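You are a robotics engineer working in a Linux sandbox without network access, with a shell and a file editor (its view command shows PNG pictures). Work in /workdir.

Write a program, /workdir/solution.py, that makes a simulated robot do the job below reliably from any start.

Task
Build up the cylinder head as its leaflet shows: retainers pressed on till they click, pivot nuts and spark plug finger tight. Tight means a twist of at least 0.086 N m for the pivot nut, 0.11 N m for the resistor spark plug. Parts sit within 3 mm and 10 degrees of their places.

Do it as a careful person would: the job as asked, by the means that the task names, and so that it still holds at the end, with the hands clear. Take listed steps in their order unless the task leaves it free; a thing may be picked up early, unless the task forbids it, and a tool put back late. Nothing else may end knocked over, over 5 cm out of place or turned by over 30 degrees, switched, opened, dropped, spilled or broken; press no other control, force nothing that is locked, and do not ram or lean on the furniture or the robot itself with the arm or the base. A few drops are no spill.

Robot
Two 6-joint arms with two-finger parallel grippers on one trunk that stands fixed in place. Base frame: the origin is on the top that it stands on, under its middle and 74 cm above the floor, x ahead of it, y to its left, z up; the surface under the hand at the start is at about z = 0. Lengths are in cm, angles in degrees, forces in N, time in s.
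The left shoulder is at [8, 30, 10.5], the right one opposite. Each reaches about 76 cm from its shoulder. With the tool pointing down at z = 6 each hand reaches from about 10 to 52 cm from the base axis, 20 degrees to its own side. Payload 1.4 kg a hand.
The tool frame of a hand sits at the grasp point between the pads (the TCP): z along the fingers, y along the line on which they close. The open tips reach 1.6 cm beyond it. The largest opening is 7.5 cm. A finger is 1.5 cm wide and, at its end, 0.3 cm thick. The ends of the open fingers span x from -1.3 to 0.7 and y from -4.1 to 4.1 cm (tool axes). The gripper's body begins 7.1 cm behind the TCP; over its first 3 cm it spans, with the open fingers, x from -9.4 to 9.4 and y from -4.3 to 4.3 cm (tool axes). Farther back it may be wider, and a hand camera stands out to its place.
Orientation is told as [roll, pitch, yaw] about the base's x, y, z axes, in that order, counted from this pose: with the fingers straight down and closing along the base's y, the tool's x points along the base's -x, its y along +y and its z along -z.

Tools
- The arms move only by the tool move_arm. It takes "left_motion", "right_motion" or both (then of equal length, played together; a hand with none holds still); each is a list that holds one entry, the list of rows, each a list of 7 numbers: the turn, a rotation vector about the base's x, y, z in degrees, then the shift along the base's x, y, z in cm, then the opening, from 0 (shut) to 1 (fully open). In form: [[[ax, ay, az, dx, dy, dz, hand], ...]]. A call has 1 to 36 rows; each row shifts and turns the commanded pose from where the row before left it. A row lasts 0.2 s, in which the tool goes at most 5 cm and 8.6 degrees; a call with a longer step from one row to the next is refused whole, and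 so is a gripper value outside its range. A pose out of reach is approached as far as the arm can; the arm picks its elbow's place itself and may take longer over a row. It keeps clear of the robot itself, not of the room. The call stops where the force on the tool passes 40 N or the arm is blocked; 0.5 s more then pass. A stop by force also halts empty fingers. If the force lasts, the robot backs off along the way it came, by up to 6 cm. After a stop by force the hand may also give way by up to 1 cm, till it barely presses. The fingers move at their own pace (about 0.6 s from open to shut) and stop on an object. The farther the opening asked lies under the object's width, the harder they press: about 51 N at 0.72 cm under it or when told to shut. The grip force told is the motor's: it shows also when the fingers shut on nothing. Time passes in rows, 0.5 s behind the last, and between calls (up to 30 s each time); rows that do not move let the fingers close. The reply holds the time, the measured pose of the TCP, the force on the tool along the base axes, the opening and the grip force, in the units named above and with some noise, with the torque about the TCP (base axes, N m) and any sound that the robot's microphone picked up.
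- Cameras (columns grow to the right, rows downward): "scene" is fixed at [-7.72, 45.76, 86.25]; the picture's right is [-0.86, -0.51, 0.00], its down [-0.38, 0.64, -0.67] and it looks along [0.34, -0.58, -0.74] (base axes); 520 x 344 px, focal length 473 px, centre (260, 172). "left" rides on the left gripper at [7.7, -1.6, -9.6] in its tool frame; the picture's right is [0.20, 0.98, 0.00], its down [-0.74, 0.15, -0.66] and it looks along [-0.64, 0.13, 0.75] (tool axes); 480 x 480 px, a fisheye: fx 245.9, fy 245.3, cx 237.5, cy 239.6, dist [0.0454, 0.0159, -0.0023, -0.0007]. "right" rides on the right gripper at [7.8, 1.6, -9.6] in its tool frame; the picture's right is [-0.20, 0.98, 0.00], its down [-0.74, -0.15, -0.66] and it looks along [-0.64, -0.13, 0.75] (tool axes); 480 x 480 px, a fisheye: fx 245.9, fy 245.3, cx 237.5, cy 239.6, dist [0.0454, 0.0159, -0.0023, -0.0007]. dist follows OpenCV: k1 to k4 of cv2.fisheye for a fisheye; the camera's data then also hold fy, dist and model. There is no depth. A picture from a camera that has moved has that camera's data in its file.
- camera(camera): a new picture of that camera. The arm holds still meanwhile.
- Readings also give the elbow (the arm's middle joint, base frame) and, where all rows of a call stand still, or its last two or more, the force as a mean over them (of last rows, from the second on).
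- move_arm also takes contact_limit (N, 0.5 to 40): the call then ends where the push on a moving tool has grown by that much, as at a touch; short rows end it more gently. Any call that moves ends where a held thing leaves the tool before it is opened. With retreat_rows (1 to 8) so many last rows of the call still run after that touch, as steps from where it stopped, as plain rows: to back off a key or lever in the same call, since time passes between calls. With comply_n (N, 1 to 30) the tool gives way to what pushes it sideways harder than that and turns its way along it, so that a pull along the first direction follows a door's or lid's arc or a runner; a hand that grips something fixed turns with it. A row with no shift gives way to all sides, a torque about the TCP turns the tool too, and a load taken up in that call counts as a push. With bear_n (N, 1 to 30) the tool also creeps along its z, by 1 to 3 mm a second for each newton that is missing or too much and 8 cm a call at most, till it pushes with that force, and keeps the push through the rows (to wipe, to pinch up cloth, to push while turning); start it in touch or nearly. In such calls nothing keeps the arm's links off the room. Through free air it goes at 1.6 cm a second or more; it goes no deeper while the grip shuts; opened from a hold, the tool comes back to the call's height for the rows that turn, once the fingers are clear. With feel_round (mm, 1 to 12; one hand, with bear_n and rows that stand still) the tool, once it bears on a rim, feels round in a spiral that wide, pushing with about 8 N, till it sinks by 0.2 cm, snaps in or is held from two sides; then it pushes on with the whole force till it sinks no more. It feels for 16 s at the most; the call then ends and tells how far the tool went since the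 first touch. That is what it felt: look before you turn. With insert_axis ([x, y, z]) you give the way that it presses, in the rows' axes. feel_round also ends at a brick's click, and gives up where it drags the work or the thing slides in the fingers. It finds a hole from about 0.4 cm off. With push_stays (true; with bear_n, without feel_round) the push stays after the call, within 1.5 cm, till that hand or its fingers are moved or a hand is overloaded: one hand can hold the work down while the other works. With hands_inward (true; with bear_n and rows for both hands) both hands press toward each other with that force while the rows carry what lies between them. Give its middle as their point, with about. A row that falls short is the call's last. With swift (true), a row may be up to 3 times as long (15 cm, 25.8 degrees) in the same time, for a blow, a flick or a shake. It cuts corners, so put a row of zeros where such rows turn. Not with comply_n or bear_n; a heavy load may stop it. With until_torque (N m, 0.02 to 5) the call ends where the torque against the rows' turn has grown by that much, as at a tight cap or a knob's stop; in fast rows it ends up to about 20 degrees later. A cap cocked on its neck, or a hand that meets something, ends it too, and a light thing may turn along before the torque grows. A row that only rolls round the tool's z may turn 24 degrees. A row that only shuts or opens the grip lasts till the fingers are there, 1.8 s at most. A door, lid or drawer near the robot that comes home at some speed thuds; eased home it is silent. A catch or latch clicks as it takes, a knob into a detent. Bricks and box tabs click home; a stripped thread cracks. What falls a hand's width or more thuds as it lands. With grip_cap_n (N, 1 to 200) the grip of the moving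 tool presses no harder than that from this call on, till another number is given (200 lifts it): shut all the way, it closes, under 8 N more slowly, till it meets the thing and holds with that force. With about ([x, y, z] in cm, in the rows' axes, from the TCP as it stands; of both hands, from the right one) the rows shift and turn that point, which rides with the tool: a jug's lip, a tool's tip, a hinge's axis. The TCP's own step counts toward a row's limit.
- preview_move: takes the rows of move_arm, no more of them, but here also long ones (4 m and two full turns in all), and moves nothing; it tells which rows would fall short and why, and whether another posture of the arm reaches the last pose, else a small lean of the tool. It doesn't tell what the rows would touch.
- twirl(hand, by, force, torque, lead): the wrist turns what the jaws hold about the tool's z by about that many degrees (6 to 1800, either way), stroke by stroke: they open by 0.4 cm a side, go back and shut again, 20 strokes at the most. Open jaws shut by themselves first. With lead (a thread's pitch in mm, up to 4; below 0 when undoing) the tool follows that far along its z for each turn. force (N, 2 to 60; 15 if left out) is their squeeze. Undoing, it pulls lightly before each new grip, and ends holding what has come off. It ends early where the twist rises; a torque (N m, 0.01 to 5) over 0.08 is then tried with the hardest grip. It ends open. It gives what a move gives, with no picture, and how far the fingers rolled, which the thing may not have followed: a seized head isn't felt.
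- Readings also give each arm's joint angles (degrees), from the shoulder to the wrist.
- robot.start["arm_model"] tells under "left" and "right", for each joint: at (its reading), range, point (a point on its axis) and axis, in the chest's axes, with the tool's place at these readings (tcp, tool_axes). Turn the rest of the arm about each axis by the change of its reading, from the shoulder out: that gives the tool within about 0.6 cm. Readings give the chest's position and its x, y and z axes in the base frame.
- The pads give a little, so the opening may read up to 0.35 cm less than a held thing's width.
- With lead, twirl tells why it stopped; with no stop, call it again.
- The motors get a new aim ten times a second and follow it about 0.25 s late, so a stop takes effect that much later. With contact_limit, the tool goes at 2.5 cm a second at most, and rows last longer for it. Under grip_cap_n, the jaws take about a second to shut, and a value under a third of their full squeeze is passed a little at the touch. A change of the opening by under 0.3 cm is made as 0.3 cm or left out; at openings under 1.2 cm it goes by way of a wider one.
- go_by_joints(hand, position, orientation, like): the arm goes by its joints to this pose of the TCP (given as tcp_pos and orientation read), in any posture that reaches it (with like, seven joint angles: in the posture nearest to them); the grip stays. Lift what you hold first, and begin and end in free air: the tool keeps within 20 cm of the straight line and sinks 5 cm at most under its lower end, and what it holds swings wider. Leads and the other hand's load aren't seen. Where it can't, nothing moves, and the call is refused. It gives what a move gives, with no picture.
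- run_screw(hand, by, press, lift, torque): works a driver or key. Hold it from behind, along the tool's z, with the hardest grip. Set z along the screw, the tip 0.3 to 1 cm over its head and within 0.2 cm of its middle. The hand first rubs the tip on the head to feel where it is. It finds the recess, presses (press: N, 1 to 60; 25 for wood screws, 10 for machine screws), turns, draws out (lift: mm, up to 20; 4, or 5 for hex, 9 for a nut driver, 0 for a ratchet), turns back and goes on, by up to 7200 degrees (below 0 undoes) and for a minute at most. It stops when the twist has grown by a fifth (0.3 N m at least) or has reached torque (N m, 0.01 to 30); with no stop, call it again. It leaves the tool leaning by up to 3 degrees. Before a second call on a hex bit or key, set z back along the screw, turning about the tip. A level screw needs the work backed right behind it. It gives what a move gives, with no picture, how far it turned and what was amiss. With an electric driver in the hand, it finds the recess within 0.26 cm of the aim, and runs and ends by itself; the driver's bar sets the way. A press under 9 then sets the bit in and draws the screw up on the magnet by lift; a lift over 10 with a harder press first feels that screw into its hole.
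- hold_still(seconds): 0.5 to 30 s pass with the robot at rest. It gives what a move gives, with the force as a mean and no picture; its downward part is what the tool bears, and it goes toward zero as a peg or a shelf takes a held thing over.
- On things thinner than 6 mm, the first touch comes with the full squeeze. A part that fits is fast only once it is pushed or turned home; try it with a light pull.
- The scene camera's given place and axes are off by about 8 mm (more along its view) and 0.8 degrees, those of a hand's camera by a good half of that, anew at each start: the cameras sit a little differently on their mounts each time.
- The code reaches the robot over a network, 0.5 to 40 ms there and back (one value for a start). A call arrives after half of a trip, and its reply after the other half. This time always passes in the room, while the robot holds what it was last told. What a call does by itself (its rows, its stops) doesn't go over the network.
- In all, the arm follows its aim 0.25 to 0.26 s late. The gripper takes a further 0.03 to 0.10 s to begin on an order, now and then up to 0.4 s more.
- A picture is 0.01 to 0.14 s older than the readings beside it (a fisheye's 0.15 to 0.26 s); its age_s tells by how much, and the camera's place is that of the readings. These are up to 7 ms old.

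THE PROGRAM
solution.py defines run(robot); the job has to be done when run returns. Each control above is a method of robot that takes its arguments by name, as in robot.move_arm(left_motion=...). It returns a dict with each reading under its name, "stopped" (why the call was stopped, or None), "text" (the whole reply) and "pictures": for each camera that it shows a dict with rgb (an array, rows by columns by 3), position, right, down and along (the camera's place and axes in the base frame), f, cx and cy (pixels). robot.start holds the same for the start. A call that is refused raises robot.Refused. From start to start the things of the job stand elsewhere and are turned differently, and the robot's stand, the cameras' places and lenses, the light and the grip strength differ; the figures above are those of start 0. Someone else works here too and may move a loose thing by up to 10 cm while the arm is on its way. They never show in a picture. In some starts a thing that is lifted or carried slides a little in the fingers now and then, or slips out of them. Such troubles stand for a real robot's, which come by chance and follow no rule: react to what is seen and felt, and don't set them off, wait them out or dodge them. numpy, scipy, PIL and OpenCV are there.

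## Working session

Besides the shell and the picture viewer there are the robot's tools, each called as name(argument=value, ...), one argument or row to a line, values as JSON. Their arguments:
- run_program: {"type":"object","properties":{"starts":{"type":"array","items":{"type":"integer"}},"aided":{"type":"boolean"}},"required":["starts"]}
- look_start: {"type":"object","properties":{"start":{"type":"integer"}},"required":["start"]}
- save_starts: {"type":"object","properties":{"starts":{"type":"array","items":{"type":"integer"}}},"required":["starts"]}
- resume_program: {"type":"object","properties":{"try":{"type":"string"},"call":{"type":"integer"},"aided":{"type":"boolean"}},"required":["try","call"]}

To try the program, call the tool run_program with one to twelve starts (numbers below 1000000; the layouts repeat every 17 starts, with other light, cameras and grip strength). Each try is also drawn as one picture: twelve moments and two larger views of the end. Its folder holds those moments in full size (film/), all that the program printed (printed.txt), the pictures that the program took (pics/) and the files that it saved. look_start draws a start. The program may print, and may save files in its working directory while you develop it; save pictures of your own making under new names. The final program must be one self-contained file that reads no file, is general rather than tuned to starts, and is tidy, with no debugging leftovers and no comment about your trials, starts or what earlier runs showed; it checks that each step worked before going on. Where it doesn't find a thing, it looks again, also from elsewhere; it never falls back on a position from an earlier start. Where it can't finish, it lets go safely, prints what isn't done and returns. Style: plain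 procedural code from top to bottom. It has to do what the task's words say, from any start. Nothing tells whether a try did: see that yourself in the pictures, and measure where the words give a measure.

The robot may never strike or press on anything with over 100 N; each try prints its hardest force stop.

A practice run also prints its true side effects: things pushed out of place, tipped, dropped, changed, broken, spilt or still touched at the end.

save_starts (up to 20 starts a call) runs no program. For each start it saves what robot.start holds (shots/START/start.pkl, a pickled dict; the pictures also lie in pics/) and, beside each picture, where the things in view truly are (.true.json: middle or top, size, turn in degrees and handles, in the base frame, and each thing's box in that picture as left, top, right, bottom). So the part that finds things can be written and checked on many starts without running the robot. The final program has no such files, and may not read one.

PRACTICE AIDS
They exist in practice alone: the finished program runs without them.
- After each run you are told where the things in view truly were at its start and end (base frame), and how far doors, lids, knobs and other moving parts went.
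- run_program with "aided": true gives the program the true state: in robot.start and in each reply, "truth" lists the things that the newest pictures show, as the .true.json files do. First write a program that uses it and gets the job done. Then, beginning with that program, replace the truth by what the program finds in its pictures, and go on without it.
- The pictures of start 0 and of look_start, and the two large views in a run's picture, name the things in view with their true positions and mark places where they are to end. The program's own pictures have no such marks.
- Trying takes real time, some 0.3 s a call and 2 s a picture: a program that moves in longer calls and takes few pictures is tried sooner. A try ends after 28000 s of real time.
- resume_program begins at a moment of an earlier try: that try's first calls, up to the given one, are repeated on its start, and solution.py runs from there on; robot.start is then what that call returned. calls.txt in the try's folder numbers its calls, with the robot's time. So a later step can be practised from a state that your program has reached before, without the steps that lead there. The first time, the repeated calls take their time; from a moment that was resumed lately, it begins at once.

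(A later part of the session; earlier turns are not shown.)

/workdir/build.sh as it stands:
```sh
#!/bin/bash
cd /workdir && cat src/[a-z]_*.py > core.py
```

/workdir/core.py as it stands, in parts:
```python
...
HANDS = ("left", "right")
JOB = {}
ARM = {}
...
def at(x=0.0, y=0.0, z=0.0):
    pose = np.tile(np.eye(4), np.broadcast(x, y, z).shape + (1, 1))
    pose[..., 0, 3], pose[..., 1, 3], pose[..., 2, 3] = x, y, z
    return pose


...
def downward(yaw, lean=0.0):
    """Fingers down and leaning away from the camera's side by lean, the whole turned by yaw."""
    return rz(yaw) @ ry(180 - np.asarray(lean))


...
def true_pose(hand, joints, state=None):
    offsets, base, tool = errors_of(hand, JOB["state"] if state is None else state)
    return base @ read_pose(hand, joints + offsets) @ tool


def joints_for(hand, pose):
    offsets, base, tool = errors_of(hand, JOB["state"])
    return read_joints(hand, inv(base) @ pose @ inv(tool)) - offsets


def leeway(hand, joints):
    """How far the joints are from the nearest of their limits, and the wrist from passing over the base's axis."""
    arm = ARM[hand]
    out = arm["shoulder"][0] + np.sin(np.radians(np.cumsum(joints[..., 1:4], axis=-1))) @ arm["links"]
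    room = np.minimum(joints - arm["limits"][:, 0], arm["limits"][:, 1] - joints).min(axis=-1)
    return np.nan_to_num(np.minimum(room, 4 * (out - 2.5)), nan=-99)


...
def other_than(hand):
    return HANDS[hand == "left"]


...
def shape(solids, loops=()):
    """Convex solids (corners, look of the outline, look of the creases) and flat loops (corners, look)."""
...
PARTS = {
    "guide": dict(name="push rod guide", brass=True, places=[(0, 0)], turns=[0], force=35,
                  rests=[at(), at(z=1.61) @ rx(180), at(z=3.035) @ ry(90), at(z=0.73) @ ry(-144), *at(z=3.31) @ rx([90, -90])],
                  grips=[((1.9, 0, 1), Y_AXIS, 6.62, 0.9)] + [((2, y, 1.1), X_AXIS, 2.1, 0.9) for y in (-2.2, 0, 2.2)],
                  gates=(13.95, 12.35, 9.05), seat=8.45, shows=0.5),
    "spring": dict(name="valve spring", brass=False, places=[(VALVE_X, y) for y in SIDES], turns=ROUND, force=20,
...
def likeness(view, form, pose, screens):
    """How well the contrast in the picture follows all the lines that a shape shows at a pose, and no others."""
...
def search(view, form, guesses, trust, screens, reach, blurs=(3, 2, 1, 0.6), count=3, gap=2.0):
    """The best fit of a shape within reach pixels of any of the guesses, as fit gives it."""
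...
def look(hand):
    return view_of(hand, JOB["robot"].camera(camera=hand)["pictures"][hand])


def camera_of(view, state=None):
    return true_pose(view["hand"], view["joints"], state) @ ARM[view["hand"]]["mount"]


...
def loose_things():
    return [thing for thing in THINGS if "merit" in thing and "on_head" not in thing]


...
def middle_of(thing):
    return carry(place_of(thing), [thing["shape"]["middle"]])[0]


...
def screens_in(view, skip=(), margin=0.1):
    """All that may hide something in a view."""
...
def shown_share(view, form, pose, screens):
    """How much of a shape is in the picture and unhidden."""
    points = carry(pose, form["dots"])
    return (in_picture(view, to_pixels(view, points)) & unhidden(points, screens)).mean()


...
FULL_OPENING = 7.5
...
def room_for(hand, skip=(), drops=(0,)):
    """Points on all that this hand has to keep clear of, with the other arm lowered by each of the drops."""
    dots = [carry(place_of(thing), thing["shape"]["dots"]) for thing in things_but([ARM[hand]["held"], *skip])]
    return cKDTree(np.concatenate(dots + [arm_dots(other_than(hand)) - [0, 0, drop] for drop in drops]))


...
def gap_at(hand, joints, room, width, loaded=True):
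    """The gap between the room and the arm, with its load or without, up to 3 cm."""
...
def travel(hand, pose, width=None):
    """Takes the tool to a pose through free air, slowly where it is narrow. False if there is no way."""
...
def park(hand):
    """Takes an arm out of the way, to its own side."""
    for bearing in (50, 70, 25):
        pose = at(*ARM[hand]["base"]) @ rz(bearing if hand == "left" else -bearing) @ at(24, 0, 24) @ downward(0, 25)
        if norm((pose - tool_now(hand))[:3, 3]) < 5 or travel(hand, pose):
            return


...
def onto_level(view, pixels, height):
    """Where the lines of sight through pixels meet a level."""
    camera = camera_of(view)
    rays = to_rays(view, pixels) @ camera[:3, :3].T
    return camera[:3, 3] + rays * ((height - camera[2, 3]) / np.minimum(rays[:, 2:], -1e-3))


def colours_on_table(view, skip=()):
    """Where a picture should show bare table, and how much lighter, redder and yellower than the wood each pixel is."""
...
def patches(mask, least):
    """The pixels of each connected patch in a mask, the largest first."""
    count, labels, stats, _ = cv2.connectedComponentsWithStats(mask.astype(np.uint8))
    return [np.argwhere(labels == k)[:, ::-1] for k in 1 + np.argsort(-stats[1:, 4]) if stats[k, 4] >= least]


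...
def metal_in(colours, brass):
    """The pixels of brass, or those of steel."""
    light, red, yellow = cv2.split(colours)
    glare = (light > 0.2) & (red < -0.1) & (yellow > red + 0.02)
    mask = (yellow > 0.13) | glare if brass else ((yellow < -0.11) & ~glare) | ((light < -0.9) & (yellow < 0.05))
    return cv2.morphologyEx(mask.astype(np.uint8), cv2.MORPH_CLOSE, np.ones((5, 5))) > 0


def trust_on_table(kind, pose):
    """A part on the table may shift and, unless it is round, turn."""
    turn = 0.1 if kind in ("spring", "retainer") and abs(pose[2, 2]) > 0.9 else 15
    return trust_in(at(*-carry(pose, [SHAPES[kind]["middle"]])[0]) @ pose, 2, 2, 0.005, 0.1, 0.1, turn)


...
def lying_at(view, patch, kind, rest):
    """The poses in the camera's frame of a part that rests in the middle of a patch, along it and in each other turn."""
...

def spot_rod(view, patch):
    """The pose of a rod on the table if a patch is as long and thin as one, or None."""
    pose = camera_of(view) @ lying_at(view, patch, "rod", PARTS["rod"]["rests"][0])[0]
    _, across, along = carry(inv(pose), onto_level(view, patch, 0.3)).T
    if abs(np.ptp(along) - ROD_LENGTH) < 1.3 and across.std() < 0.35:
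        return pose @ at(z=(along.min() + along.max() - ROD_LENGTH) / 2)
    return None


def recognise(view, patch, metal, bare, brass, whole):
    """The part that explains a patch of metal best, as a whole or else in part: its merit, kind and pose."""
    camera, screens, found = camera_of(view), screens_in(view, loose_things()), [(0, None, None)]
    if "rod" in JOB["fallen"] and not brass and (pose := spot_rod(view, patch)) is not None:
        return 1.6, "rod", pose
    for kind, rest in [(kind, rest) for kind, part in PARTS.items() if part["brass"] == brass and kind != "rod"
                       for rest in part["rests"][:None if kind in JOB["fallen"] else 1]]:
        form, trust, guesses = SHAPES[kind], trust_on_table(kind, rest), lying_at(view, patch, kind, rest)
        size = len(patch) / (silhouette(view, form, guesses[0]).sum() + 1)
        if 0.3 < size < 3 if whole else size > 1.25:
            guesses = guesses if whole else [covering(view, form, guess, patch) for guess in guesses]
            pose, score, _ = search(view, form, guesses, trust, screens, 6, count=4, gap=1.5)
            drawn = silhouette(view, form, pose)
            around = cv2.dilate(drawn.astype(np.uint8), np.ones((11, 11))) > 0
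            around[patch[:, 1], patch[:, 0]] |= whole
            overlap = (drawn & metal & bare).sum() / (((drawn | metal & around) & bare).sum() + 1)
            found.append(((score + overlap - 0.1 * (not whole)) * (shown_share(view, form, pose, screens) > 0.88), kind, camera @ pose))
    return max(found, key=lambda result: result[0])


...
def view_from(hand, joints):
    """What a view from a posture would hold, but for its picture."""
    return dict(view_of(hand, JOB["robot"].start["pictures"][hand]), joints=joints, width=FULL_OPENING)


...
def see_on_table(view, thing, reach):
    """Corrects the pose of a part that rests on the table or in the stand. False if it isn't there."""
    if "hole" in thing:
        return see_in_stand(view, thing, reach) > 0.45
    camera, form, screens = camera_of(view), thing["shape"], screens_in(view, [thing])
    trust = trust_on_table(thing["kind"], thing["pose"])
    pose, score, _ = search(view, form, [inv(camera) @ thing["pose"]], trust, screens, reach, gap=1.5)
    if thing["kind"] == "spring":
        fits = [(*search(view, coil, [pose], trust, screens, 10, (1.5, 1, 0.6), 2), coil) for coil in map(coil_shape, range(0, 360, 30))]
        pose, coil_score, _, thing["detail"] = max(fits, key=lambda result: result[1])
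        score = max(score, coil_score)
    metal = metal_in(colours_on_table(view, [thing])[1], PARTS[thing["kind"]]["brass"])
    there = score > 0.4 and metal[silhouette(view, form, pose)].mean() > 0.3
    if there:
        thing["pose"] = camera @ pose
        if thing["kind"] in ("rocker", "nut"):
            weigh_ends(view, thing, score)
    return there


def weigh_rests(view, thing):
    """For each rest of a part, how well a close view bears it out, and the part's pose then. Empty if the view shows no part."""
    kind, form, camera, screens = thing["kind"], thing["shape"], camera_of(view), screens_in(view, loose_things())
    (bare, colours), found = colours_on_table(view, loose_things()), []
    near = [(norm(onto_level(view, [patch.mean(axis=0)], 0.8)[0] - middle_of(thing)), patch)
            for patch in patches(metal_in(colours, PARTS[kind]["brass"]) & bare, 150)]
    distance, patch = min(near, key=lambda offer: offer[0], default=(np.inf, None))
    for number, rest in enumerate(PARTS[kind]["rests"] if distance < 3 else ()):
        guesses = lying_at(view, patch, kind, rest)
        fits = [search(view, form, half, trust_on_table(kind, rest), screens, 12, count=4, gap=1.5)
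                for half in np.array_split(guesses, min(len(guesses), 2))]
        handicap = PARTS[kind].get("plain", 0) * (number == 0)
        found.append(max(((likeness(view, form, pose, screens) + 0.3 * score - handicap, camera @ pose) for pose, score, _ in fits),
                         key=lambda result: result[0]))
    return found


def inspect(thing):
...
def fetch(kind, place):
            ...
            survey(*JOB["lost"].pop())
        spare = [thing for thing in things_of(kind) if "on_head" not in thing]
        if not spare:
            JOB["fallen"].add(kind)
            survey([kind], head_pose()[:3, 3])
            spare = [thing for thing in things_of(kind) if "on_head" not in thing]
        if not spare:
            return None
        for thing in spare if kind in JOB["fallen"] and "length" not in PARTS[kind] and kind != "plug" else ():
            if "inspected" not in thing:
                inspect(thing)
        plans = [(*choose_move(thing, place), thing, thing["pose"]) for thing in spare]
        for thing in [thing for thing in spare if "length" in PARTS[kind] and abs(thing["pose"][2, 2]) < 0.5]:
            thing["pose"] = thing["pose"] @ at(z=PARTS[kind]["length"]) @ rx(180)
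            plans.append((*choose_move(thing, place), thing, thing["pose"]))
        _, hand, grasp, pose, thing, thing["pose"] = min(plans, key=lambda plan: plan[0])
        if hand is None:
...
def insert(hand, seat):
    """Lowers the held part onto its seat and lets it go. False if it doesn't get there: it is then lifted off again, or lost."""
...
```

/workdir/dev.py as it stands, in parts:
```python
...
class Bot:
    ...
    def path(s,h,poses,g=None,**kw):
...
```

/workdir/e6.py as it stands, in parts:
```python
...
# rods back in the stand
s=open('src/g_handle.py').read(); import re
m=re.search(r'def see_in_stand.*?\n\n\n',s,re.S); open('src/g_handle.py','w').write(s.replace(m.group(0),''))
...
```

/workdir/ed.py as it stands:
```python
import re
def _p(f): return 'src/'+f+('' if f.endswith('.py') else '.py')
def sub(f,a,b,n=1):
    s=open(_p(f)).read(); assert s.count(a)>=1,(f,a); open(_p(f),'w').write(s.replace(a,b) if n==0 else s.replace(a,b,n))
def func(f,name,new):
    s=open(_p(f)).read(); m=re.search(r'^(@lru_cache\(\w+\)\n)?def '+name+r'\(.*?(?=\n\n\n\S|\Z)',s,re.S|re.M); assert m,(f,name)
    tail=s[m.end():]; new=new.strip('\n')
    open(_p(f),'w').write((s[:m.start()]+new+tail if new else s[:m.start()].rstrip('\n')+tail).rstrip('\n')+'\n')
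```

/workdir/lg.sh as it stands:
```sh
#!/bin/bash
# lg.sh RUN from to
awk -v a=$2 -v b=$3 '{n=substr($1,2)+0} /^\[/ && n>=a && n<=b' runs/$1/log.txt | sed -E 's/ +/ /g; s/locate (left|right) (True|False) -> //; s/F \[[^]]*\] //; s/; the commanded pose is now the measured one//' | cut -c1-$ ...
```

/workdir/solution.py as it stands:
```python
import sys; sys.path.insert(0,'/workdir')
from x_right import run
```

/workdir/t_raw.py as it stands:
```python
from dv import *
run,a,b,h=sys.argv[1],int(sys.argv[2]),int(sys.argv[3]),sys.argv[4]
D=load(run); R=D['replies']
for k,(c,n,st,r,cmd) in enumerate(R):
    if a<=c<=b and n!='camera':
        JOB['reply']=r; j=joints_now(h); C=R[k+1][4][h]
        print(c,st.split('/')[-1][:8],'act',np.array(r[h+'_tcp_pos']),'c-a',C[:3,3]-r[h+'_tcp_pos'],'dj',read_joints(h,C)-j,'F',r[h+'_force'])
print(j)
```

```bash
cd /workdir && export OMP_NUM_THREADS=1 && python3 - <<'E'
from ed import *
sub('e_find','def spot_rod(','''def fit_coil(view, pose, trust, screens):
    """The best fit of a spring's wire near a pose: the pose, its score and the wire's shape."""
    fits = [(*search(view, coil, [pose], trust, screens, 10, (1.5, 1, 0.6), 2)[:2], coil) for coil in map(coil_shape, range(0, 360, 30))]
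    return max(fits, key=lambda result: result[1])


def spot_rod(''')
sub('e_find','''            pose, score, _ = search(view, form, guesses, trust, screens, 6, count=4, gap=1.5)
''','''            pose, score, _ = search(view, form, guesses, trust, screens, 6, count=4, gap=1.5)
            if kind == "spring" and kind in JOB["fallen"]:
                score = fit_coil(view, pose, trust, screens)[1] + 0.15
''')
sub('g_handle','''        fits = [(*search(view, coil, [pose], trust, screens, 10, (1.5, 1, 0.6), 2), coil) for coil in map(coil_shape, range(0, 360, 30))]
        pose, coil_score, _, thing["detail"] = max(fits, key=lambda result: result[1])
''','''        pose, coil_score, thing["detail"] = fit_coil(view, pose, trust, screens)
''')
func('g_handle','weigh_rests','''
def weigh_rests(view, thing):
    """For each rest of a part, how well a close view bears it out, and the part's pose then. Empty if the view shows no part."""
    kind, form, camera, screens = thing["kind"], thing["shape"], camera_of(view), screens_in(view, loose_things())
    (bare, colours), found = colours_on_table(view, loose_things()), []
    near = [(norm(onto_level(view, [patch.mean(axis=0)], 0.8)[0] - middle_of(thing)), patch)
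            for patch in patches(metal_in(colours, PARTS[kind]["brass"]) & bare, 150)]
    distance, patch = min(near, key=lambda offer: offer[0], default=(np.inf, None))
    for number, rest in enumerate(PARTS[kind]["rests"] if distance < 3 else ()):
        guesses, trust, rated = lying_at(view, patch, kind, rest), trust_on_table(kind, rest), []
        for half in np.array_split(guesses, min(len(guesses), 2)):
            pose, score, _ = search(view, form, half, trust, screens, 12, count=4, gap=1.5)
            merit = fit_coil(view, pose, trust, screens)[1] if kind == "spring" else likeness(view, form, pose, screens) + 0.3 * score
            rated.append((merit - PARTS[kind].get("plain", 0) * (number == 0), camera @ pose))
        found.append(max(rated, key=lambda result: result[0]))
    return found
''')
func('g_handle','inspect','''
def close_views(hand, thing, count):
    """Takes up to count pictures of a part on the table, from as near as there is room and from different sides."""
    uniform, views, room = JOB["random"].uniform, [], room_for(hand)
    turns = downward(uniform(-180, 180, 800), uniform(-15, 45, 800))
    postures = joints_for(hand, at(*middle_of(thing)[:2], 4.5 + 9 * np.linspace(0, 1, 800) ** 2) @ turns @ at(1, 0, -0.9))
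    for posture in postures[leeway(hand, postures) > 4]:
        view = view_from(hand, posture)
        camera = camera_of(view)
        if (len(views) < count and all(norm((camera - camera_of(taken))[:3, 3]) > 4 for taken in views)
                and gap_at(hand, posture, room, FULL_OPENING) > 1.5
                and shown_share(view, thing["shape"], inv(camera) @ thing["pose"], screens_in(view, loose_things(), 0.5)) > 0.97
                and travel(hand, true_pose(hand, posture), FULL_OPENING)):
            views.append(look(hand))
    return views


def inspect(thing):
    """Looks closely at a part that may have fallen, to tell how it rests."""
    found = []
    for hand in sorted(HANDS, key=lambda hand: abs(norm(middle_of(thing)[:2] - ARM[hand]["base"]) - 30)):
        if len(found) < 2:
            park(other_than(hand))
            found += filter(None, [weigh_rests(view, thing) for view in close_views(hand, thing, 3)])
    if found:
        scores = np.array([[score for score, _ in fits] for fits in found])
        rest = scores.sum(axis=0).argmax()
        thing.update(pose=found[scores[:, rest].argmax()][rest][1], merit=2)
    thing["inspected"] = True
''')
sub('g_handle','''if kind in JOB["fallen"] and "length" not in PARTS[kind] and kind != "plug" else ():''','''if kind in JOB["fallen"] and len(PARTS[kind]["rests"]) > 1 else ():''')
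E
./build.sh; python3 t_lost.py 041_start79 1011 1400 spring 23.8 -12.3 60;  python3 t_lost.py 041_start76 1120 1180 spring 24 30.2 60; ./lg.sh 041_start82 1040 1300 130 | grep -v '! move_arm' | head -90
```

```text
1011 d 27 steep 0.83 off 61px n 361 0.77 plug tilt 90
1016 d 24 steep 0.84 off 1px n 607 1.48 spring tilt 90
1018 d 24 steep 0.82 off 2px n 751 1.51 spring tilt 90
1022 d 25 steep 0.82 off 2px n 412 0.00 None
1030 d 23 steep 0.93 off 0px n 722 1.45 spring tilt 90
1041 d 27 steep 0.89 off 2px n 635 1.56 spring tilt 90
1128 d 23 steep 0.90 off 0px n 812 1.54 spring tilt 0
1131 d 28 steep 0.72 off 0px n 639 1.74 spring tilt 90
1133 d 15 steep 0.45 off 0px n 1644 1.71 spring tilt 0
1135 d 14 steep 0.42 off 0px n 1702 1.71 spring tilt 0
1140 d 15 steep 0.67 off 0px n 1770 1.73 spring tilt 0
1142 d 14 steep 0.67 off 5px n 1435 1.49 spring tilt 0
[1045] pick right nut {} -> True w 1.66 T[24.9, -41.9, 4.5] y47.0 t94 z[3.7, 5.4] 
[1047] RESULT nut 0 calls 47 True T[36.6, -6.3, 16.8] y105.0 t8 z[15.6, 18.1]
[1052] survey (nut) [ 31.76 -17.06 8.38] -> None 
[1052] inspect nut -> None tilt 90 [ 18.94 -26.81 0.75] T[19.4, -26.5, 0.8] y-5.0 t90 z[0.0, 1.5] 
[1054] inspect nut -> None tilt 90 [ 32.7 -12.9 0.75] T[33.0, -12.4, 0.8] y23.0 t90 z[0.0, 1.5] 
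[1054] choose_move nut (0,-2.10) -> (16.56,right,{},[ 33.02 -41.41 0.75]) at [ 32.7 -12.9 0.75] lean 5 skew 0.0 w 1.73 (2s)
[1057] see_on_table right nut 25 -> False 0.68 [ 32.7 -12.9 0.75] T[33.0, -12.4, 0.8] y23.0 t90 z[0.0, 1.5] 
[1058] pick right nut {} -> False w 2.88 T[33.0, -12.4, 0.8] y23.0 t90 z[0.0, 1.5] 
[1060] survey (nut) [ 32.7 -12.9 0.75] -> None 
[1062] inspect nut -> None tilt 90 [ 32.72 -12.95 0.75] T[33.0, -12.4, 0.8] y23.0 t90 z[0.0, 1.5] 
[1062] choose_move nut (0,-2.10) -> (18.88,right,{},[ 33.02 -41.41 0.75]) at [ 32.72 -12.95 0.75] lean 0 skew 0.0 w 1.73 (3s)
[1065] see_on_table right nut 25 -> False 0.00 [ 32.72 -12.95 0.75] T[33.0, -12.4, 0.8] y23.0 t90 z[0.0, 1.5] 
[1066] pick right nut {} -> False w 2.92 T[33.0, -12.4, 0.8] y23.0 t90 z[0.0, 1.5] 
[1070] survey (nut) [ 32.72 -12.95 0.75] -> None 
[1072] inspect nut -> None tilt 90 [ 32.71 -12.83 0.75] T[33.0, -12.4, 0.8] y23.0 t90 z[0.0, 1.5] 
[1072] choose_move nut (0,-2.10) -> (20.25,right,{},[ 20. -17.18 0.75]) at [ 32.71 -12.83 0.75] lean 25 skew 3.0 w 1.73 (3s)
[1075] see_on_table right nut 25 -> True 0.77 [ 32.77 -12.93 0.75] 
[1077] see_on_table right nut 8 -> True 0.70 [ 32.82 -12.93 0.75] 
[1082] pick right nut {} -> False w 2.88 T[33.0, -12.4, 0.8] y23.0 t90 z[0.0, 1.5] 
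[1082] choose_move nut (0,-2.10) -> (21.42,right,{},[ 20. -17.18 0.75]) at [ 32.82 -12.93 0.75] lean 35 skew 3.0 w 1.73 (4s)
[1085] see_on_table right nut 25 -> True 0.72 [ 32.71 -12.93 0.75] 
[1087] see_on_table right nut 8 -> True 0.73 [ 32.86 -12.96 0.75] 
[1092] pick right nut {} -> False w 2.88 T[33.0, -12.4, 0.8] y23.0 t90 z[0.0, 1.5] 
[1092] choose_move nut (0,-2.10) -> (23.04,right,{},[ 33.02 -41.41 0.75]) at [ 32.86 -12.96 0.75] lean 10 skew 2.0 w 1.73 (4s)
[1095] see_on_table right nut 25 -> False 0.00 [ 32.86 -12.96 0.75] T[33.0, -12.4, 0.8] y23.0 t90 z[0.0, 1.5] 
[1096] pick right nut {} -> False w 2.88 T[33.0, -12.4, 0.8] y23.0 t90 z[0.0, 1.5] 
[1098] survey (nut) [ 32.86 -12.96 0.75] -> None 
[1100] inspect nut -> None tilt 90 [ 32.73 -12.9 0.75] T[33.0, -12.4, 0.8] y23.0 t90 z[0.0, 1.5] 
[1100] choose_move nut (0,-2.10) -> (20.32,right,{},[ 20. -17.18 0.75]) at [ 32.73 -12.9 0.75] lean 35 skew 0.0 w 1.73 (3s)
[1102] see_on_table right nut 25 -> True 0.69 [ 32.67 -12.99 0.75] 
[1104] see_on_table right nut 8 -> True 0.74 [ 32.72 -13.04 0.75] 
[1109] pick right nut {} -> False w 2.95 T[33.0, -12.4, 0.8] y23.0 t90 z[0.0, 1.5] 
[1109] choose_move nut (0,-2.10) -> (22.59,right,{},[ 20. -17.18 0.75]) at [ 32.72 -13.04 0.75] lean 35 skew 0.0 w 1.73 (4s)
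[1111] see_on_table right nut 25 -> True 0.69 [ 32.72 -13.02 0.75] 
[1113] see_on_table right nut 8 -> True 0.69 [ 32.73 -13.07 0.75] 
[1118] pick right nut {} -> False w 2.95 T[33.0, -12.4, 0.8] y23.0 t90 z[0.0, 1.5] 
[1118] choose_move nut (0,-2.10) -> (22.54,right,{},[ 33.02 -41.41 0.75]) at [ 32.73 -13.07 0.75] lean 0 skew 0.0 w 1.73 (3s)
[1121] see_on_table right nut 25 -> False 0.00 [ 32.73 -13.07 0.75] T[33.0, -12.4, 0.8] y23.0 t90 z[0.0, 1.5] 
[1122] pick right nut {} -> False w 2.95 T[33.0, -12.4, 0.8] y23.0 t90 z[0.0, 1.5] 
[1124] survey (nut) [ 32.73 -13.07 0.75] -> None 
[1126] inspect nut -> None tilt 90 [ 32.74 -12.84 0.75] T[33.0, -12.4, 0.8] y23.0 t90 z[0.0, 1.5] 
[1126] choose_move nut (0,-2.10) -> (22.23,right,{},[ 20. -17.18 0.75]) at [ 32.74 -12.84 0.75] lean 25 skew 3.0 w 1.73 (4s)
[1129] see_on_table right nut 25 -> True 0.71 [ 32.76 -12.95 0.75] 
[1131] see_on_table right nut 8 -> True 0.74 [ 32.77 -12.93 0.75] 
[1136] pick right nut {} -> False w 2.88 T[33.0, -12.4, 0.8] y23.0 t90 z[0.0, 1.5] 
[1136] choose_move nut (0,-2.10) -> (24.33,right,{},[ 20. -17.18 0.75]) at [ 32.77 -12.93 0.75] lean 35 skew 3.0 w 1.73 (4s)
[1139] see_on_table right nut 25 -> True 0.70 [ 32.71 -12.96 0.75] 
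[1141] see_on_table right nut 8 -> True 0.71 [ 32.79 -13.05 0.75] 
[1146] pick right nut {} -> False w 2.88 T[33.0, -12.4, 0.8] y23.0 t90 z[0.0, 1.5] 
[1146] choose_move nut (0,-2.10) -> (23.82,right,{},[20. 14.82 0.75]) at [ 32.79 -13.05 0.75] lean 35 skew 0.0 w 1.73 (4s)
[1148] see_on_table right nut 25 -> True 0.72 [ 32.65 -13.03 0.75] 
[1150] see_on_table right nut 8 -> True 0.71 [ 32.69 -13.02 0.75] 
[1155] pick right nut {} -> False w 2.88 T[33.0, -12.4, 0.8] y23.0 t90 z[0.0, 1.5] 
[1155] choose_move nut (0,-2.10) -> (24.29,right,{},[ 20. -17.18 0.75]) at [ 32.69 -13.02 0.75] lean 36 skew 2.0 w 2.36 (4s)
[1158] see_on_table right nut 25 -> True 0.72 [ 32.92 -13.03 0.75] 
[1160] see_on_table right nut 8 -> True 0.74 [ 32.79 -12.86 0.75] 
[1165] pick right nut {} -> False w 3.6 T[33.0, -12.4, 0.8] y23.0 t90 z[0.0, 1.5] 
[1165] choose_move nut (0,-2.10) -> (28.34,right,{},[ 25.02 -41.41 0.75]) at [ 32.79 -12.86 0.75] lean 25 skew 3.0 w 1.73 (4s)
[1167] see_on_table right nut 25 -> True 0.74 [ 32.77 -12.87 0.75] 
[1169] see_on_table right nut 8 -> True 0.70 [ 32.78 -13.02 0.75] 
[1174] pick right nut {} -> False w 2.99 T[33.0, -12.4, 0.8] y23.0 t90 z[0.0, 1.5] 
[1174] choose_move nut (0,-2.10) -> (28.74,right,{},[ 33.02 -41.41 0.75]) at [ 32.78 -13.02 0.75] lean 0 skew 0.0 w 1.73 (3s)
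[1176] see_on_table right nut 25 -> False 0.00 [ 32.78 -13.02 0.75] T[33.0, -12.4, 0.8] y23.0 t90 z[0.0, 1.5] 
[1177] pick right nut {} -> False w 2.99 T[33.0, -12.4, 0.8] y23.0 t90 z[0.0, 1.5] 
[1179] survey (nut) [ 32.78 -13.02 0.75] -> None 
[1183] inspect nut -> None tilt 90 [ 32.77 -13.05 0.75] T[33.0, -12.4, 0.8] y23.0 t90 z[0.0, 1.5] 
[1183] choose_move nut (0,-2.10) -> (22.26,right,{},[ 33.02 -41.41 0.75]) at [ 32.77 -13.05 0.75] lean 0 skew 0.0 w 1.73 (4s)
[1186] see_on_table right nut 25 -> False 0.00 [ 32.77 -13.05 0.75] T[33.0, -12.4, 0.8] y23.0 t90 z[0.0, 1.5] 
[1187] pick right nut {} -> False w 2.92 T[33.0, -12.4, 0.8] y23.0 t90 z[0.0, 1.5] 
[1189] survey (nut) [ 32.77 -13.05 0.75] -> None 
[1194] inspect nut -> None tilt 90 [ 32.68 -12.92 0.75] T[33.0, -12.4, 0.8] y23.0 t90 z[0.0, 1.5] 
[1194] choose_move nut (0,-2.10) -> (24.45,right,{},[20. 14.82 0.75]) at [ 32.68 -12.92 0.75] lean 35 skew 3.0 w 1.73 (5s)
[1196] see_on_table right nut 25 -> True 0.72 [ 32.82 -12.95 0.75] 
[1198] see_on_table right nut 8 -> True 0.75 [ 32.78 -12.96 0.75] 
[1203] pick right nut {} -> False w 2.88 T[33.0, -12.4, 0.8] y23.0 t90 z[0.0, 1.5] 
[1203] choose_move nut (0,-2.10) -> (25.98,right,{},[20. 14.82 0.75]) at [ 32.78 -12.96 0.75] lean 35 skew 0.0 w 1.73 (4s)
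[1205] see_on_table right nut 25 -> True 0.71 [ 32.65 -13.02 0.75] 
[1207] see_on_table right nut 8 -> True 0.72 [ 32.71 -13.05 0.75] 
[1212] pick right nut {} -> False w 2.88 T[33.0, -12.4, 0.8] y23.0 t90 z[0.0, 1.5] 
[1212] choose_move nut (0,-2.10) -> (27.04,right,{},[ 33.02 -41.41 0.75]) at [ 32.71 -13.05 0.75] lean 0 skew 0.0 w 1.73 (4s)
[1215] see_on_table right nut 25 -> False 0.00 [ 32.71 -13.05 0.75] T[33.0, -12.4, 0.8] y23.0 t90 z[0.0, 1.5] 
[1216] pick right nut {} -> False w 2.88 T[33.0, -12.4, 0.8] y23.0 t90 z[0.0, 1.5] 
[1218] survey (nut) [ 32.71 -13.05 0.75] -> None 
[1221] inspect nut -> None tilt 90 [ 32.73 -12.89 0.75] T[33.0, -12.4, 0.8] y23.0 t90 z[0.0, 1.5] 
[1221] choose_move nut (0,-2.10) -> (25.70,right,{},[ 25.02 -41.41 0.75]) at [ 32.73 -12.89 0.75] lean 25 skew 3.0 w 1.73 (5s)
[1224] see_on_table right nut 25 -> True 0.78 [ 32.79 -12.91 0.75] 
[1226] see_on_table right nut 8 -> True 0.72 [ 32.79 -12.92 0.75] 
[1231] pick right nut {} -> False w 2.92 T[33.0, -12.4, 0.8] y23.0 t90 z[0.0, 1.5] 
[1231] choose_move nut (0,-2.10) -> (27.90,right,{},[20. 14.82 0.75]) at [ 32.79 -12.92 0.75] lean 36 skew 2.0 w 1.73 (4s)
[1235] see_on_table right nut 25 -> True 0.76 [ 32.74 -12.94 0.75] 
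```

```bash
cd /workdir && ./lg.sh 041_start82 1072 1092 200 | head -30; python3 t_raw.py 041_start82 1073 1083 right | cut -c1-220; grep -m2 "find_head\|find_stand" runs/041_start82/log.txt | cut -c1-200; rm -f v/a.png; python3 show.py 041_start82 1057,1065,1075,1077,1085,1102 3
```

```text
[1072] inspect nut -> None tilt 90 [ 32.71 -12.83 0.75] T[33.0, -12.4, 0.8] y23.0 t90 z[0.0, 1.5] 
[1072] choose_move nut (0,-2.10) -> (20.25,right,{},[ 20. -17.18 0.75]) at [ 32.71 -12.83 0.75] lean 25 skew 3.0 w 1.73 (3s)
[1075] see_on_table right nut 25 -> True 0.77 [ 32.77 -12.93 0.75] 
[1077] see_on_table right nut 8 -> True 0.70 [ 32.82 -12.93 0.75] 
[1082] pick right nut {} -> False w 2.88 T[33.0, -12.4, 0.8] y23.0 t90 z[0.0, 1.5] 
[1082] choose_move nut (0,-2.10) -> (21.42,right,{},[ 20. -17.18 0.75]) at [ 32.82 -12.93 0.75] lean 35 skew 3.0 w 1.73 (4s)
[1085] see_on_table right nut 25 -> True 0.72 [ 32.71 -12.93 0.75] 
[1087] see_on_table right nut 8 -> True 0.73 [ 32.86 -12.96 0.75] 
[1092] pick right nut {} -> False w 2.88 T[33.0, -12.4, 0.8] y23.0 t90 z[0.0, 1.5] 
[1092] choose_move nut (0,-2.10) -> (23.04,right,{},[ 33.02 -41.41 0.75]) at [ 32.86 -12.96 0.75] lean 10 skew 2.0 w 1.73 (4s)
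1073 travel act [ 29.22 -14.4    8.36] c-a [ 0.22  0.17 -0.69] dj [ 3.28 -0.9   0.15 -2.24 -5.22 -2.94] F [-0.1, 0.5, 0.2]
1074 travel act [ 32.14 -12.08   5.91] c-a [ 0.25  0.16 -0.77] dj [ 1.88  4.81 -6.01  4.8  -4.23 -7.92] F [0.0, -0.6, -0.1]
1076 reach_fo act [ 32.02 -12.08   5.27] c-a [ 0.49  0.24 -0.48] dj [ 2.08  4.87 -7.    5.4  -4.5  -8.24] F [-1.6, 0.0, -1.0]
1078 settle act [ 32.18 -12.14   4.93] c-a [ 0.26 -0.09 -0.91] dj [ 1.51  4.65 -5.67  4.61 -4.42 -8.29] F [-1.2, 0.4, 1.3]
1079 settle act [ 31.88 -11.83   4.43] c-a [ 0.25 -0.16 -0.98] dj [ 1.46  4.91 -5.72  4.57 -4.4  -8.17] F [0.3, 0.2, 1.8]
1080 settle act [ 31.82 -11.72   4.34] c-a [ 0.26 -0.2  -0.89] dj [ 1.42  4.74 -5.82  4.79 -4.51 -8.23] F [-0.4, 0.3, 1.4]
1081 settle act [ 31.79 -11.71   4.41] c-a [ 0.27 -0.18 -0.96] dj [ 1.46  4.83 -5.73  4.58 -4.51 -8.15] F [-0.2, 0.1, 1.2]
1082 rise act [ 31.55 -11.73   5.95] c-a [0.34 0.1  0.02] dj [ 1.03  4.02 -6.33  5.77 -2.87 -8.26] F [1.3, -0.9, -1.0]
1083 travel act [ 33.21 -13.91   9.73] c-a [ 0.44  0.27 -0.23] dj [ 0.52 -5.01  6.77 -9.08  0.2  -4.23] F [-0.7, -1.3, -0.7]
[ 15.78   0.93 100.43  60.98  37.8  -37.51]
[41] find_head -> <14> [37.09 -4.46 -0.61] [array([60.75,  6.86])]  (7s)
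[41] find_stand <14> -> True [array([ 40.83, -24.72]), array([ 40.88, -20.32])] T[41.1, -19.7, 6.1] y-90.0 t2 z[0.4, 11.9] T[41.1, -24.1, 6.1] y-90.0 t2 z[0.4, 11.9] (4s)
```

```bash
cd /workdir && cp core.py solution.py && cp -r src src_042
```

```text
(no output)
```

run_program(
  starts=[89,90],
)

```text
start 89: the program ran to its end; ended at 2255 s after 1113 calls; force stops 0; side effects: none; picture: runs/042_start89/film.png
truly, at the start (base frame, cm): push rod guide middle [48.0, 3.0, 0.8], turned 86.0 degrees; valve spring middle [38.9, 6.6, 1.5], turned 72.0 degrees; push rod middle [41.1, -19.7, 6.1], turned -90.0 degrees; rocker arm middle [26.3, 9.9, 0.9], turned -66.0 degrees; valve spring middle [32.6, 25.9, 1.5], turned 100.0 degrees; push rod middle [41.1, -24.1, 6.1], turned -90.0 degrees; rocker arm middle [46.5, -9.3, 0.9], turned 110.0 degrees; spring retainer middle [40.4, 14.7, 0.5], turned 40.0 degrees; pivot nut middle [46.6, -30.5, 0.8], turned 166.0 degrees; spring retainer middle [20.2, -16.2, 0.5], turned -61.0 degrees; pivot nut middle [36.6, -33.5, 0.8], turned -53.0 degrees; resistor spark plug middle [20.4, -1.6, 0.9], turned -104.0 degrees; cylinder head leaflet middle [64.4, -3.2, 13.3], turned -98.0 degrees
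truly, at the end (base frame, cm): push rod guide middle [38.0, -4.0, 9.3], turned -90.0 degrees; valve spring middle [34.5, -6.0, 10.0], turned 87.0 degrees; push rod middle [39.0, -2.0, 6.7], turned -75.0 degrees; rocker arm middle [36.9, -6.2, 13.0], turned -90.0 degrees; valve spring middle [34.5, -1.9, 10.0], turned 88.0 degrees; rocker arm middle [36.8, -1.9, 12.9], turned -93.0 degrees; spring retainer middle [34.5, -1.9, 11.6], turned 38.0 degrees; pivot nut middle [37.0, -1.9, 13.9], turned 50.0 degrees; spring retainer middle [34.5, -6.1, 11.6], turned -149.0 degrees; pivot nut middle [37.0, -6.1, 14.0], turned -169.0 degrees; resistor spark plug middle [29.8, -4.0, 11.0], turned 75.0 degrees

start 90: the program ran to its end; ended at 2461 s after 1185 calls; force stops 0; side effects: none; picture: runs/042_start90/film.png
truly, at the start (base frame, cm): push rod guide middle [24.6, 13.5, 0.8], turned 97.0 degrees; valve spring middle [39.0, 12.8, 1.5], turned -55.0 degrees; push rod middle [41.1, -19.7, 6.1], turned -90.0 degrees; rocker arm middle [17.5, -7.3, 0.9], turned -49.0 degrees; valve spring middle [37.2, 20.4, 1.5], turned -139.0 degrees; push rod middle [41.1, -24.1, 6.1], turned -90.0 degrees; rocker arm middle [32.2, -32.3, 0.9], turned 48.0 degrees; spring retainer middle [43.6, 8.5, 0.5], turned 4.0 degrees; pivot nut middle [20.0, -15.5, 0.8], turned -48.0 degrees; spring retainer middle [34.0, 7.5, 0.5], turned -36.0 degrees; pivot nut middle [30.8, -25.6, 0.8], turned -64.0 degrees; resistor spark plug middle [26.6, -15.9, 0.9], turned -28.0 degrees; cylinder head leaflet middle [60.4, -11.3, 13.3], turned -88.0 degrees
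truly, at the end (base frame, cm): push rod guide middle [38.1, -4.0, 9.3], turned -89.0 degrees; valve spring middle [34.6, -6.1, 10.0], turned -41.0 degrees; rocker arm middle [36.8, -6.1, 13.0], turned -88.0 degrees; valve spring middle [34.5, -1.9, 10.0], turned -141.0 degrees; push rod middle [39.1, -1.8, 6.7], turned -61.0 degrees; rocker arm middle [36.9, -1.9, 13.0], turned -90.0 degrees; spring retainer middle [34.5, -1.9, 11.6], turned -8.0 degrees; pivot nut middle [37.0, -1.9, 13.9], turned 67.0 degrees; pivot nut middle [37.0, -6.1, 13.9], turned -175.0 degrees; resistor spark plug middle [29.8, -4.0, 11.0], turned 108.0 degrees
```

View /workdir/runs/042_start90/film.png

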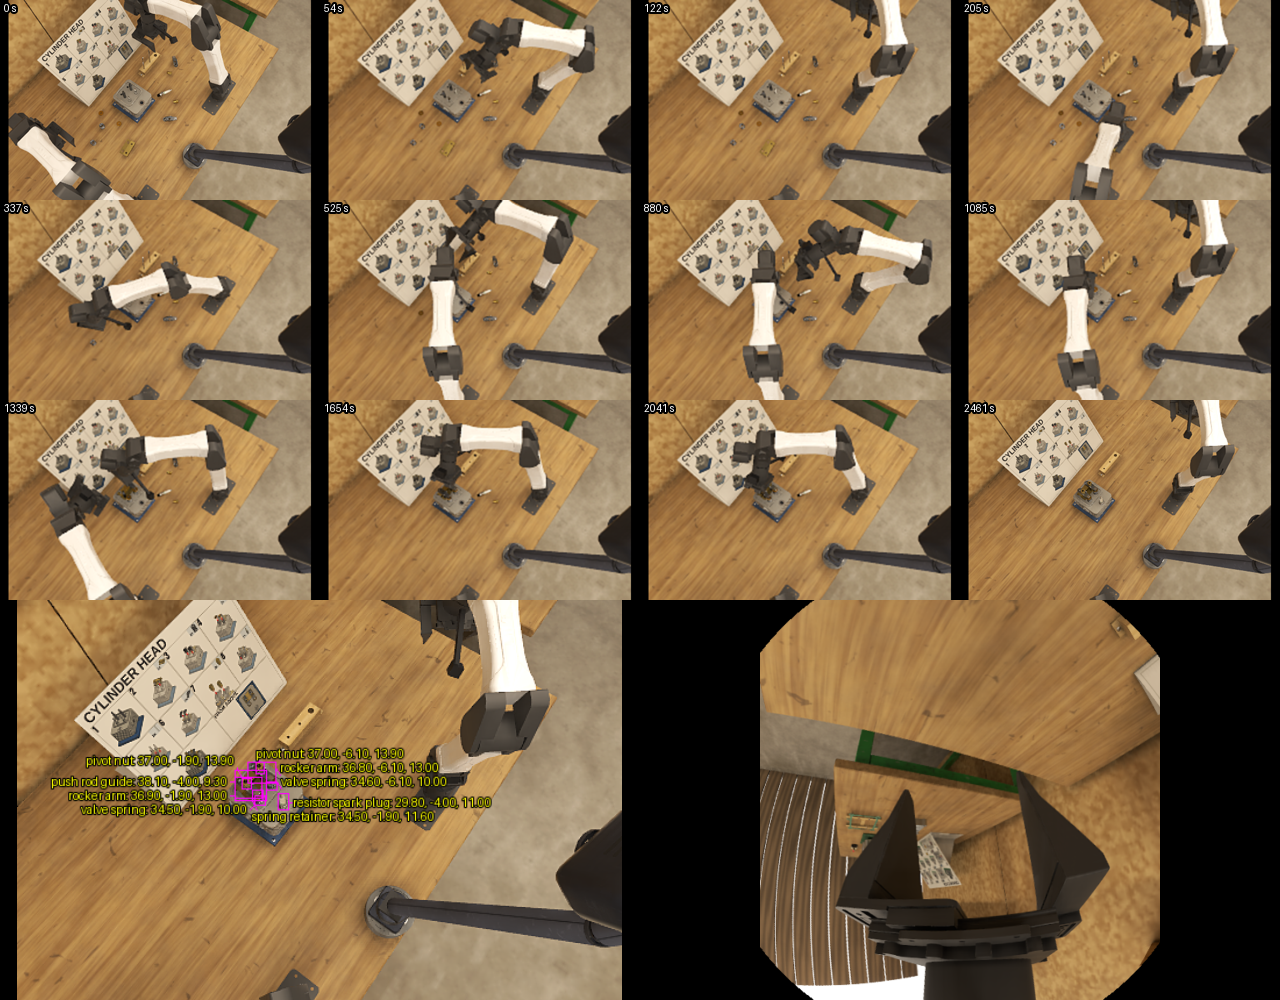

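```bash
cd /workdir; ls runs/042_start90; cat runs/042_start90/printed.txt; tail -3 runs/042_start90/calls.txt; cat x_drop.py; du -sh runs; df -h . | tail -1
```

```text
calls.txt
film
film.png
pics
printed.txt
solution.py
1183 2455.2 s camera
1184 2455.5 s camera
1185 2460.8 s move_arm
"""practice experiment: let parts fall and photograph how they lie"""
from dv import *
C=core
def toss(hand,thing,rng):
    places=open_places(thing)
    for _ in range(200):
        p=places[rng.integers(len(places))]
        if not(18<p[0,3]<42 and abs(p[1,3])<38): continue
        tool=at(*p[:2,3],rng.uniform(5,10))@downward(rng.uniform(-180,180),rng.choice([-1,1])*rng.uniform(30,75))@rx(rng.uniform(-40,40))
        j=joints_for(hand,tool)
        if leeway(hand,j)>4 and height_at(hand,j,4)>3.2 and gap_at(hand,j,room_for(hand),5)>2 and C.travel(hand,tool):
            place=middle_of(thing); C.let_go(hand,3); C.lose(thing,place,True); return place
    C.empty_hand(hand)
def closeups(kind,place,rng):
    T=[t for t in LOG['truth'] or [] if NAMES.get(t['name'])==kind]
    if not T: return
    c=np.array(min(T,key=lambda t:norm(np.array(t['centre'])-place))['centre']); n=0
    if c[2]>4 or c[2]<0: return
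    hand=min(HANDS,key=lambda h:abs(norm(c[:2]-ARM[h]['base'])-30)); C.park(other_than(hand))
    for _ in range(150):
        tool=at(c[0],c[1],c[2]+rng.uniform(3.5,4.5))@downward(rng.uniform(-180,180),rng.uniform(-30,40))@at(z=-.9)
        j=joints_for(hand,tool)
        if leeway(hand,j)>4 and height_at(hand,j,4)>2 and gap_at(hand,j,room_for(hand),4)>1.5 and C.travel(hand,tool,4):
            LOG['stack'].append('close_'+kind); look(hand); LOG['stack'].pop(); n+=1
            if n==5: break
    say('CLOSE',kind,n,tr(kind,c))
def go(robot):
    C.begin(Spy(robot))
    if not C.find_all(): return
    LOG['keep']=0
    rng=np.random.default_rng(int(abs(robot.start['left_tcp_pos'][0])*1000))
    for kind in ['retainer','rocker','guide','nut','retainer','rocker']*3:
        for thing in [t for t in THINGS if t.get('missed')]: C.lose(thing,middle_of(thing))
        while JOB['lost']: C.survey(*JOB['lost'].pop())
        L=things_of(kind)
        if not L: continue
        thing=L[rng.integers(len(L))]; hand,grasp=C.choose_clearing(thing)
        if hand and C.pick(hand,thing,grasp):
            if not holds(hand): C.empty_hand(hand); continue
            place=toss(hand,thing,rng)
            if place is None: continue
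            while JOB['lost']: C.survey(*JOB['lost'].pop())
            closeups(kind,place,rng)
        if LOG['calls']>1000: break
def run(robot): guarded(lambda:go(robot))
12G	runs
/dev/vda        252G   14G   68G  17% /
```

```bash
cd /workdir && cat t_slips.py; ls runs | sed 's/_start.*//' | uniq -c | tail -14
```

```text
import glob,re,sys
for f in sorted(glob.glob('runs/03[0-9]_*/log.txt')):
    L=open(f).read().split('\n'); step=None; out=[]
    for i,l in enumerate(L):
        if l.startswith('==='): step=l.split()[3]
        if 'left the tool' in l:
            where=re.search(r'move_arm (\S+)',l); nxt=None
            for m in L[i+2:i+60]:
                if m.startswith('      '+str(step)) or ('see_on_table' in m and 'False' in m):
                    t=re.findall(r' t(\d+) z\[(\S+),',m)
                    if t and float(t[0][1])<3 and (int(t[0][0]) not in (0,1) or nxt is None): nxt=t[0][0]
                if 'choose_move' in m and nxt: break
            out.append(f"{step}:{where[1].split('/')[-2][:6] if where and '/' in where[1] else where and where[1]}:{nxt}")
    done='NOT' if any(l.startswith('Not done') for l in L) else 'ok'
    if out: print(f[5:-8],done,*out)
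     12 029
     12 030
      1 031
     12 032
      1 033
     12 034
      1 035
      1 036
     12 037
     12 038
      6 039
      6 040
      8 041
      2 042
```

```bash
cd /workdir; python3 t_slips.py; grep -L "Not done" runs/038*/log.txt | wc -l; grep "Not done" runs/03[78]*/log.txt | cut -c1-150; cat > solution.py <<'E'
import sys; sys.path.insert(0,'/workdir')
from dv import run
E
```

```text
030_start27 NOT plug:align:None
030_start38 NOT spring:pick:0
032_start13 ok retainer:insert:None
032_start27 ok nut:tighte:None nut:tighte:None nut:tighte:None nut:tighte:None nut:tighte:None nut:tighte:None nut:tighte:None nut:tighte:None nut:tighte:None nut:tighte:None nut:tighte:None nut:tighte:None
032_start38 ok rocker:pick:0 nut:insert:90
034_start30 ok rocker:pick:0
034_start39 ok rod:pick:None
034_start41 ok plug:insert:96
034_start42 ok nut:insert:90
037_start47 ok rocker:pick:0
037_start49 ok guide:insert:0 rocker:insert:0 rocker:insert:0
037_start50 ok spring:pick:0 nut:tighte:None
037_start51 ok spring:insert:90
037_start53 ok guide:set_do:0
037_start54 NOT rocker:insert:0
038_start61 NOT retainer:pick:0 retainer:set_do:180 retainer:insert:None
038_start68 ok plug:insert:92
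038_start71 ok nut:tighte:90
10
runs/037_start54/log.txt:Not done: rocker arm, pivot nut, pivot nut, spark plug
runs/038_start61/log.txt:Not done: spring retainer, push rod, push rod, rocker arm, rocker arm, pivot nut, pivot nut, spark plug
runs/038_start64/log.txt:Not done: push rod guide, valve spring, valve spring, spring retainer, spring retainer, push rod, push rod, rocker arm, rocke
```

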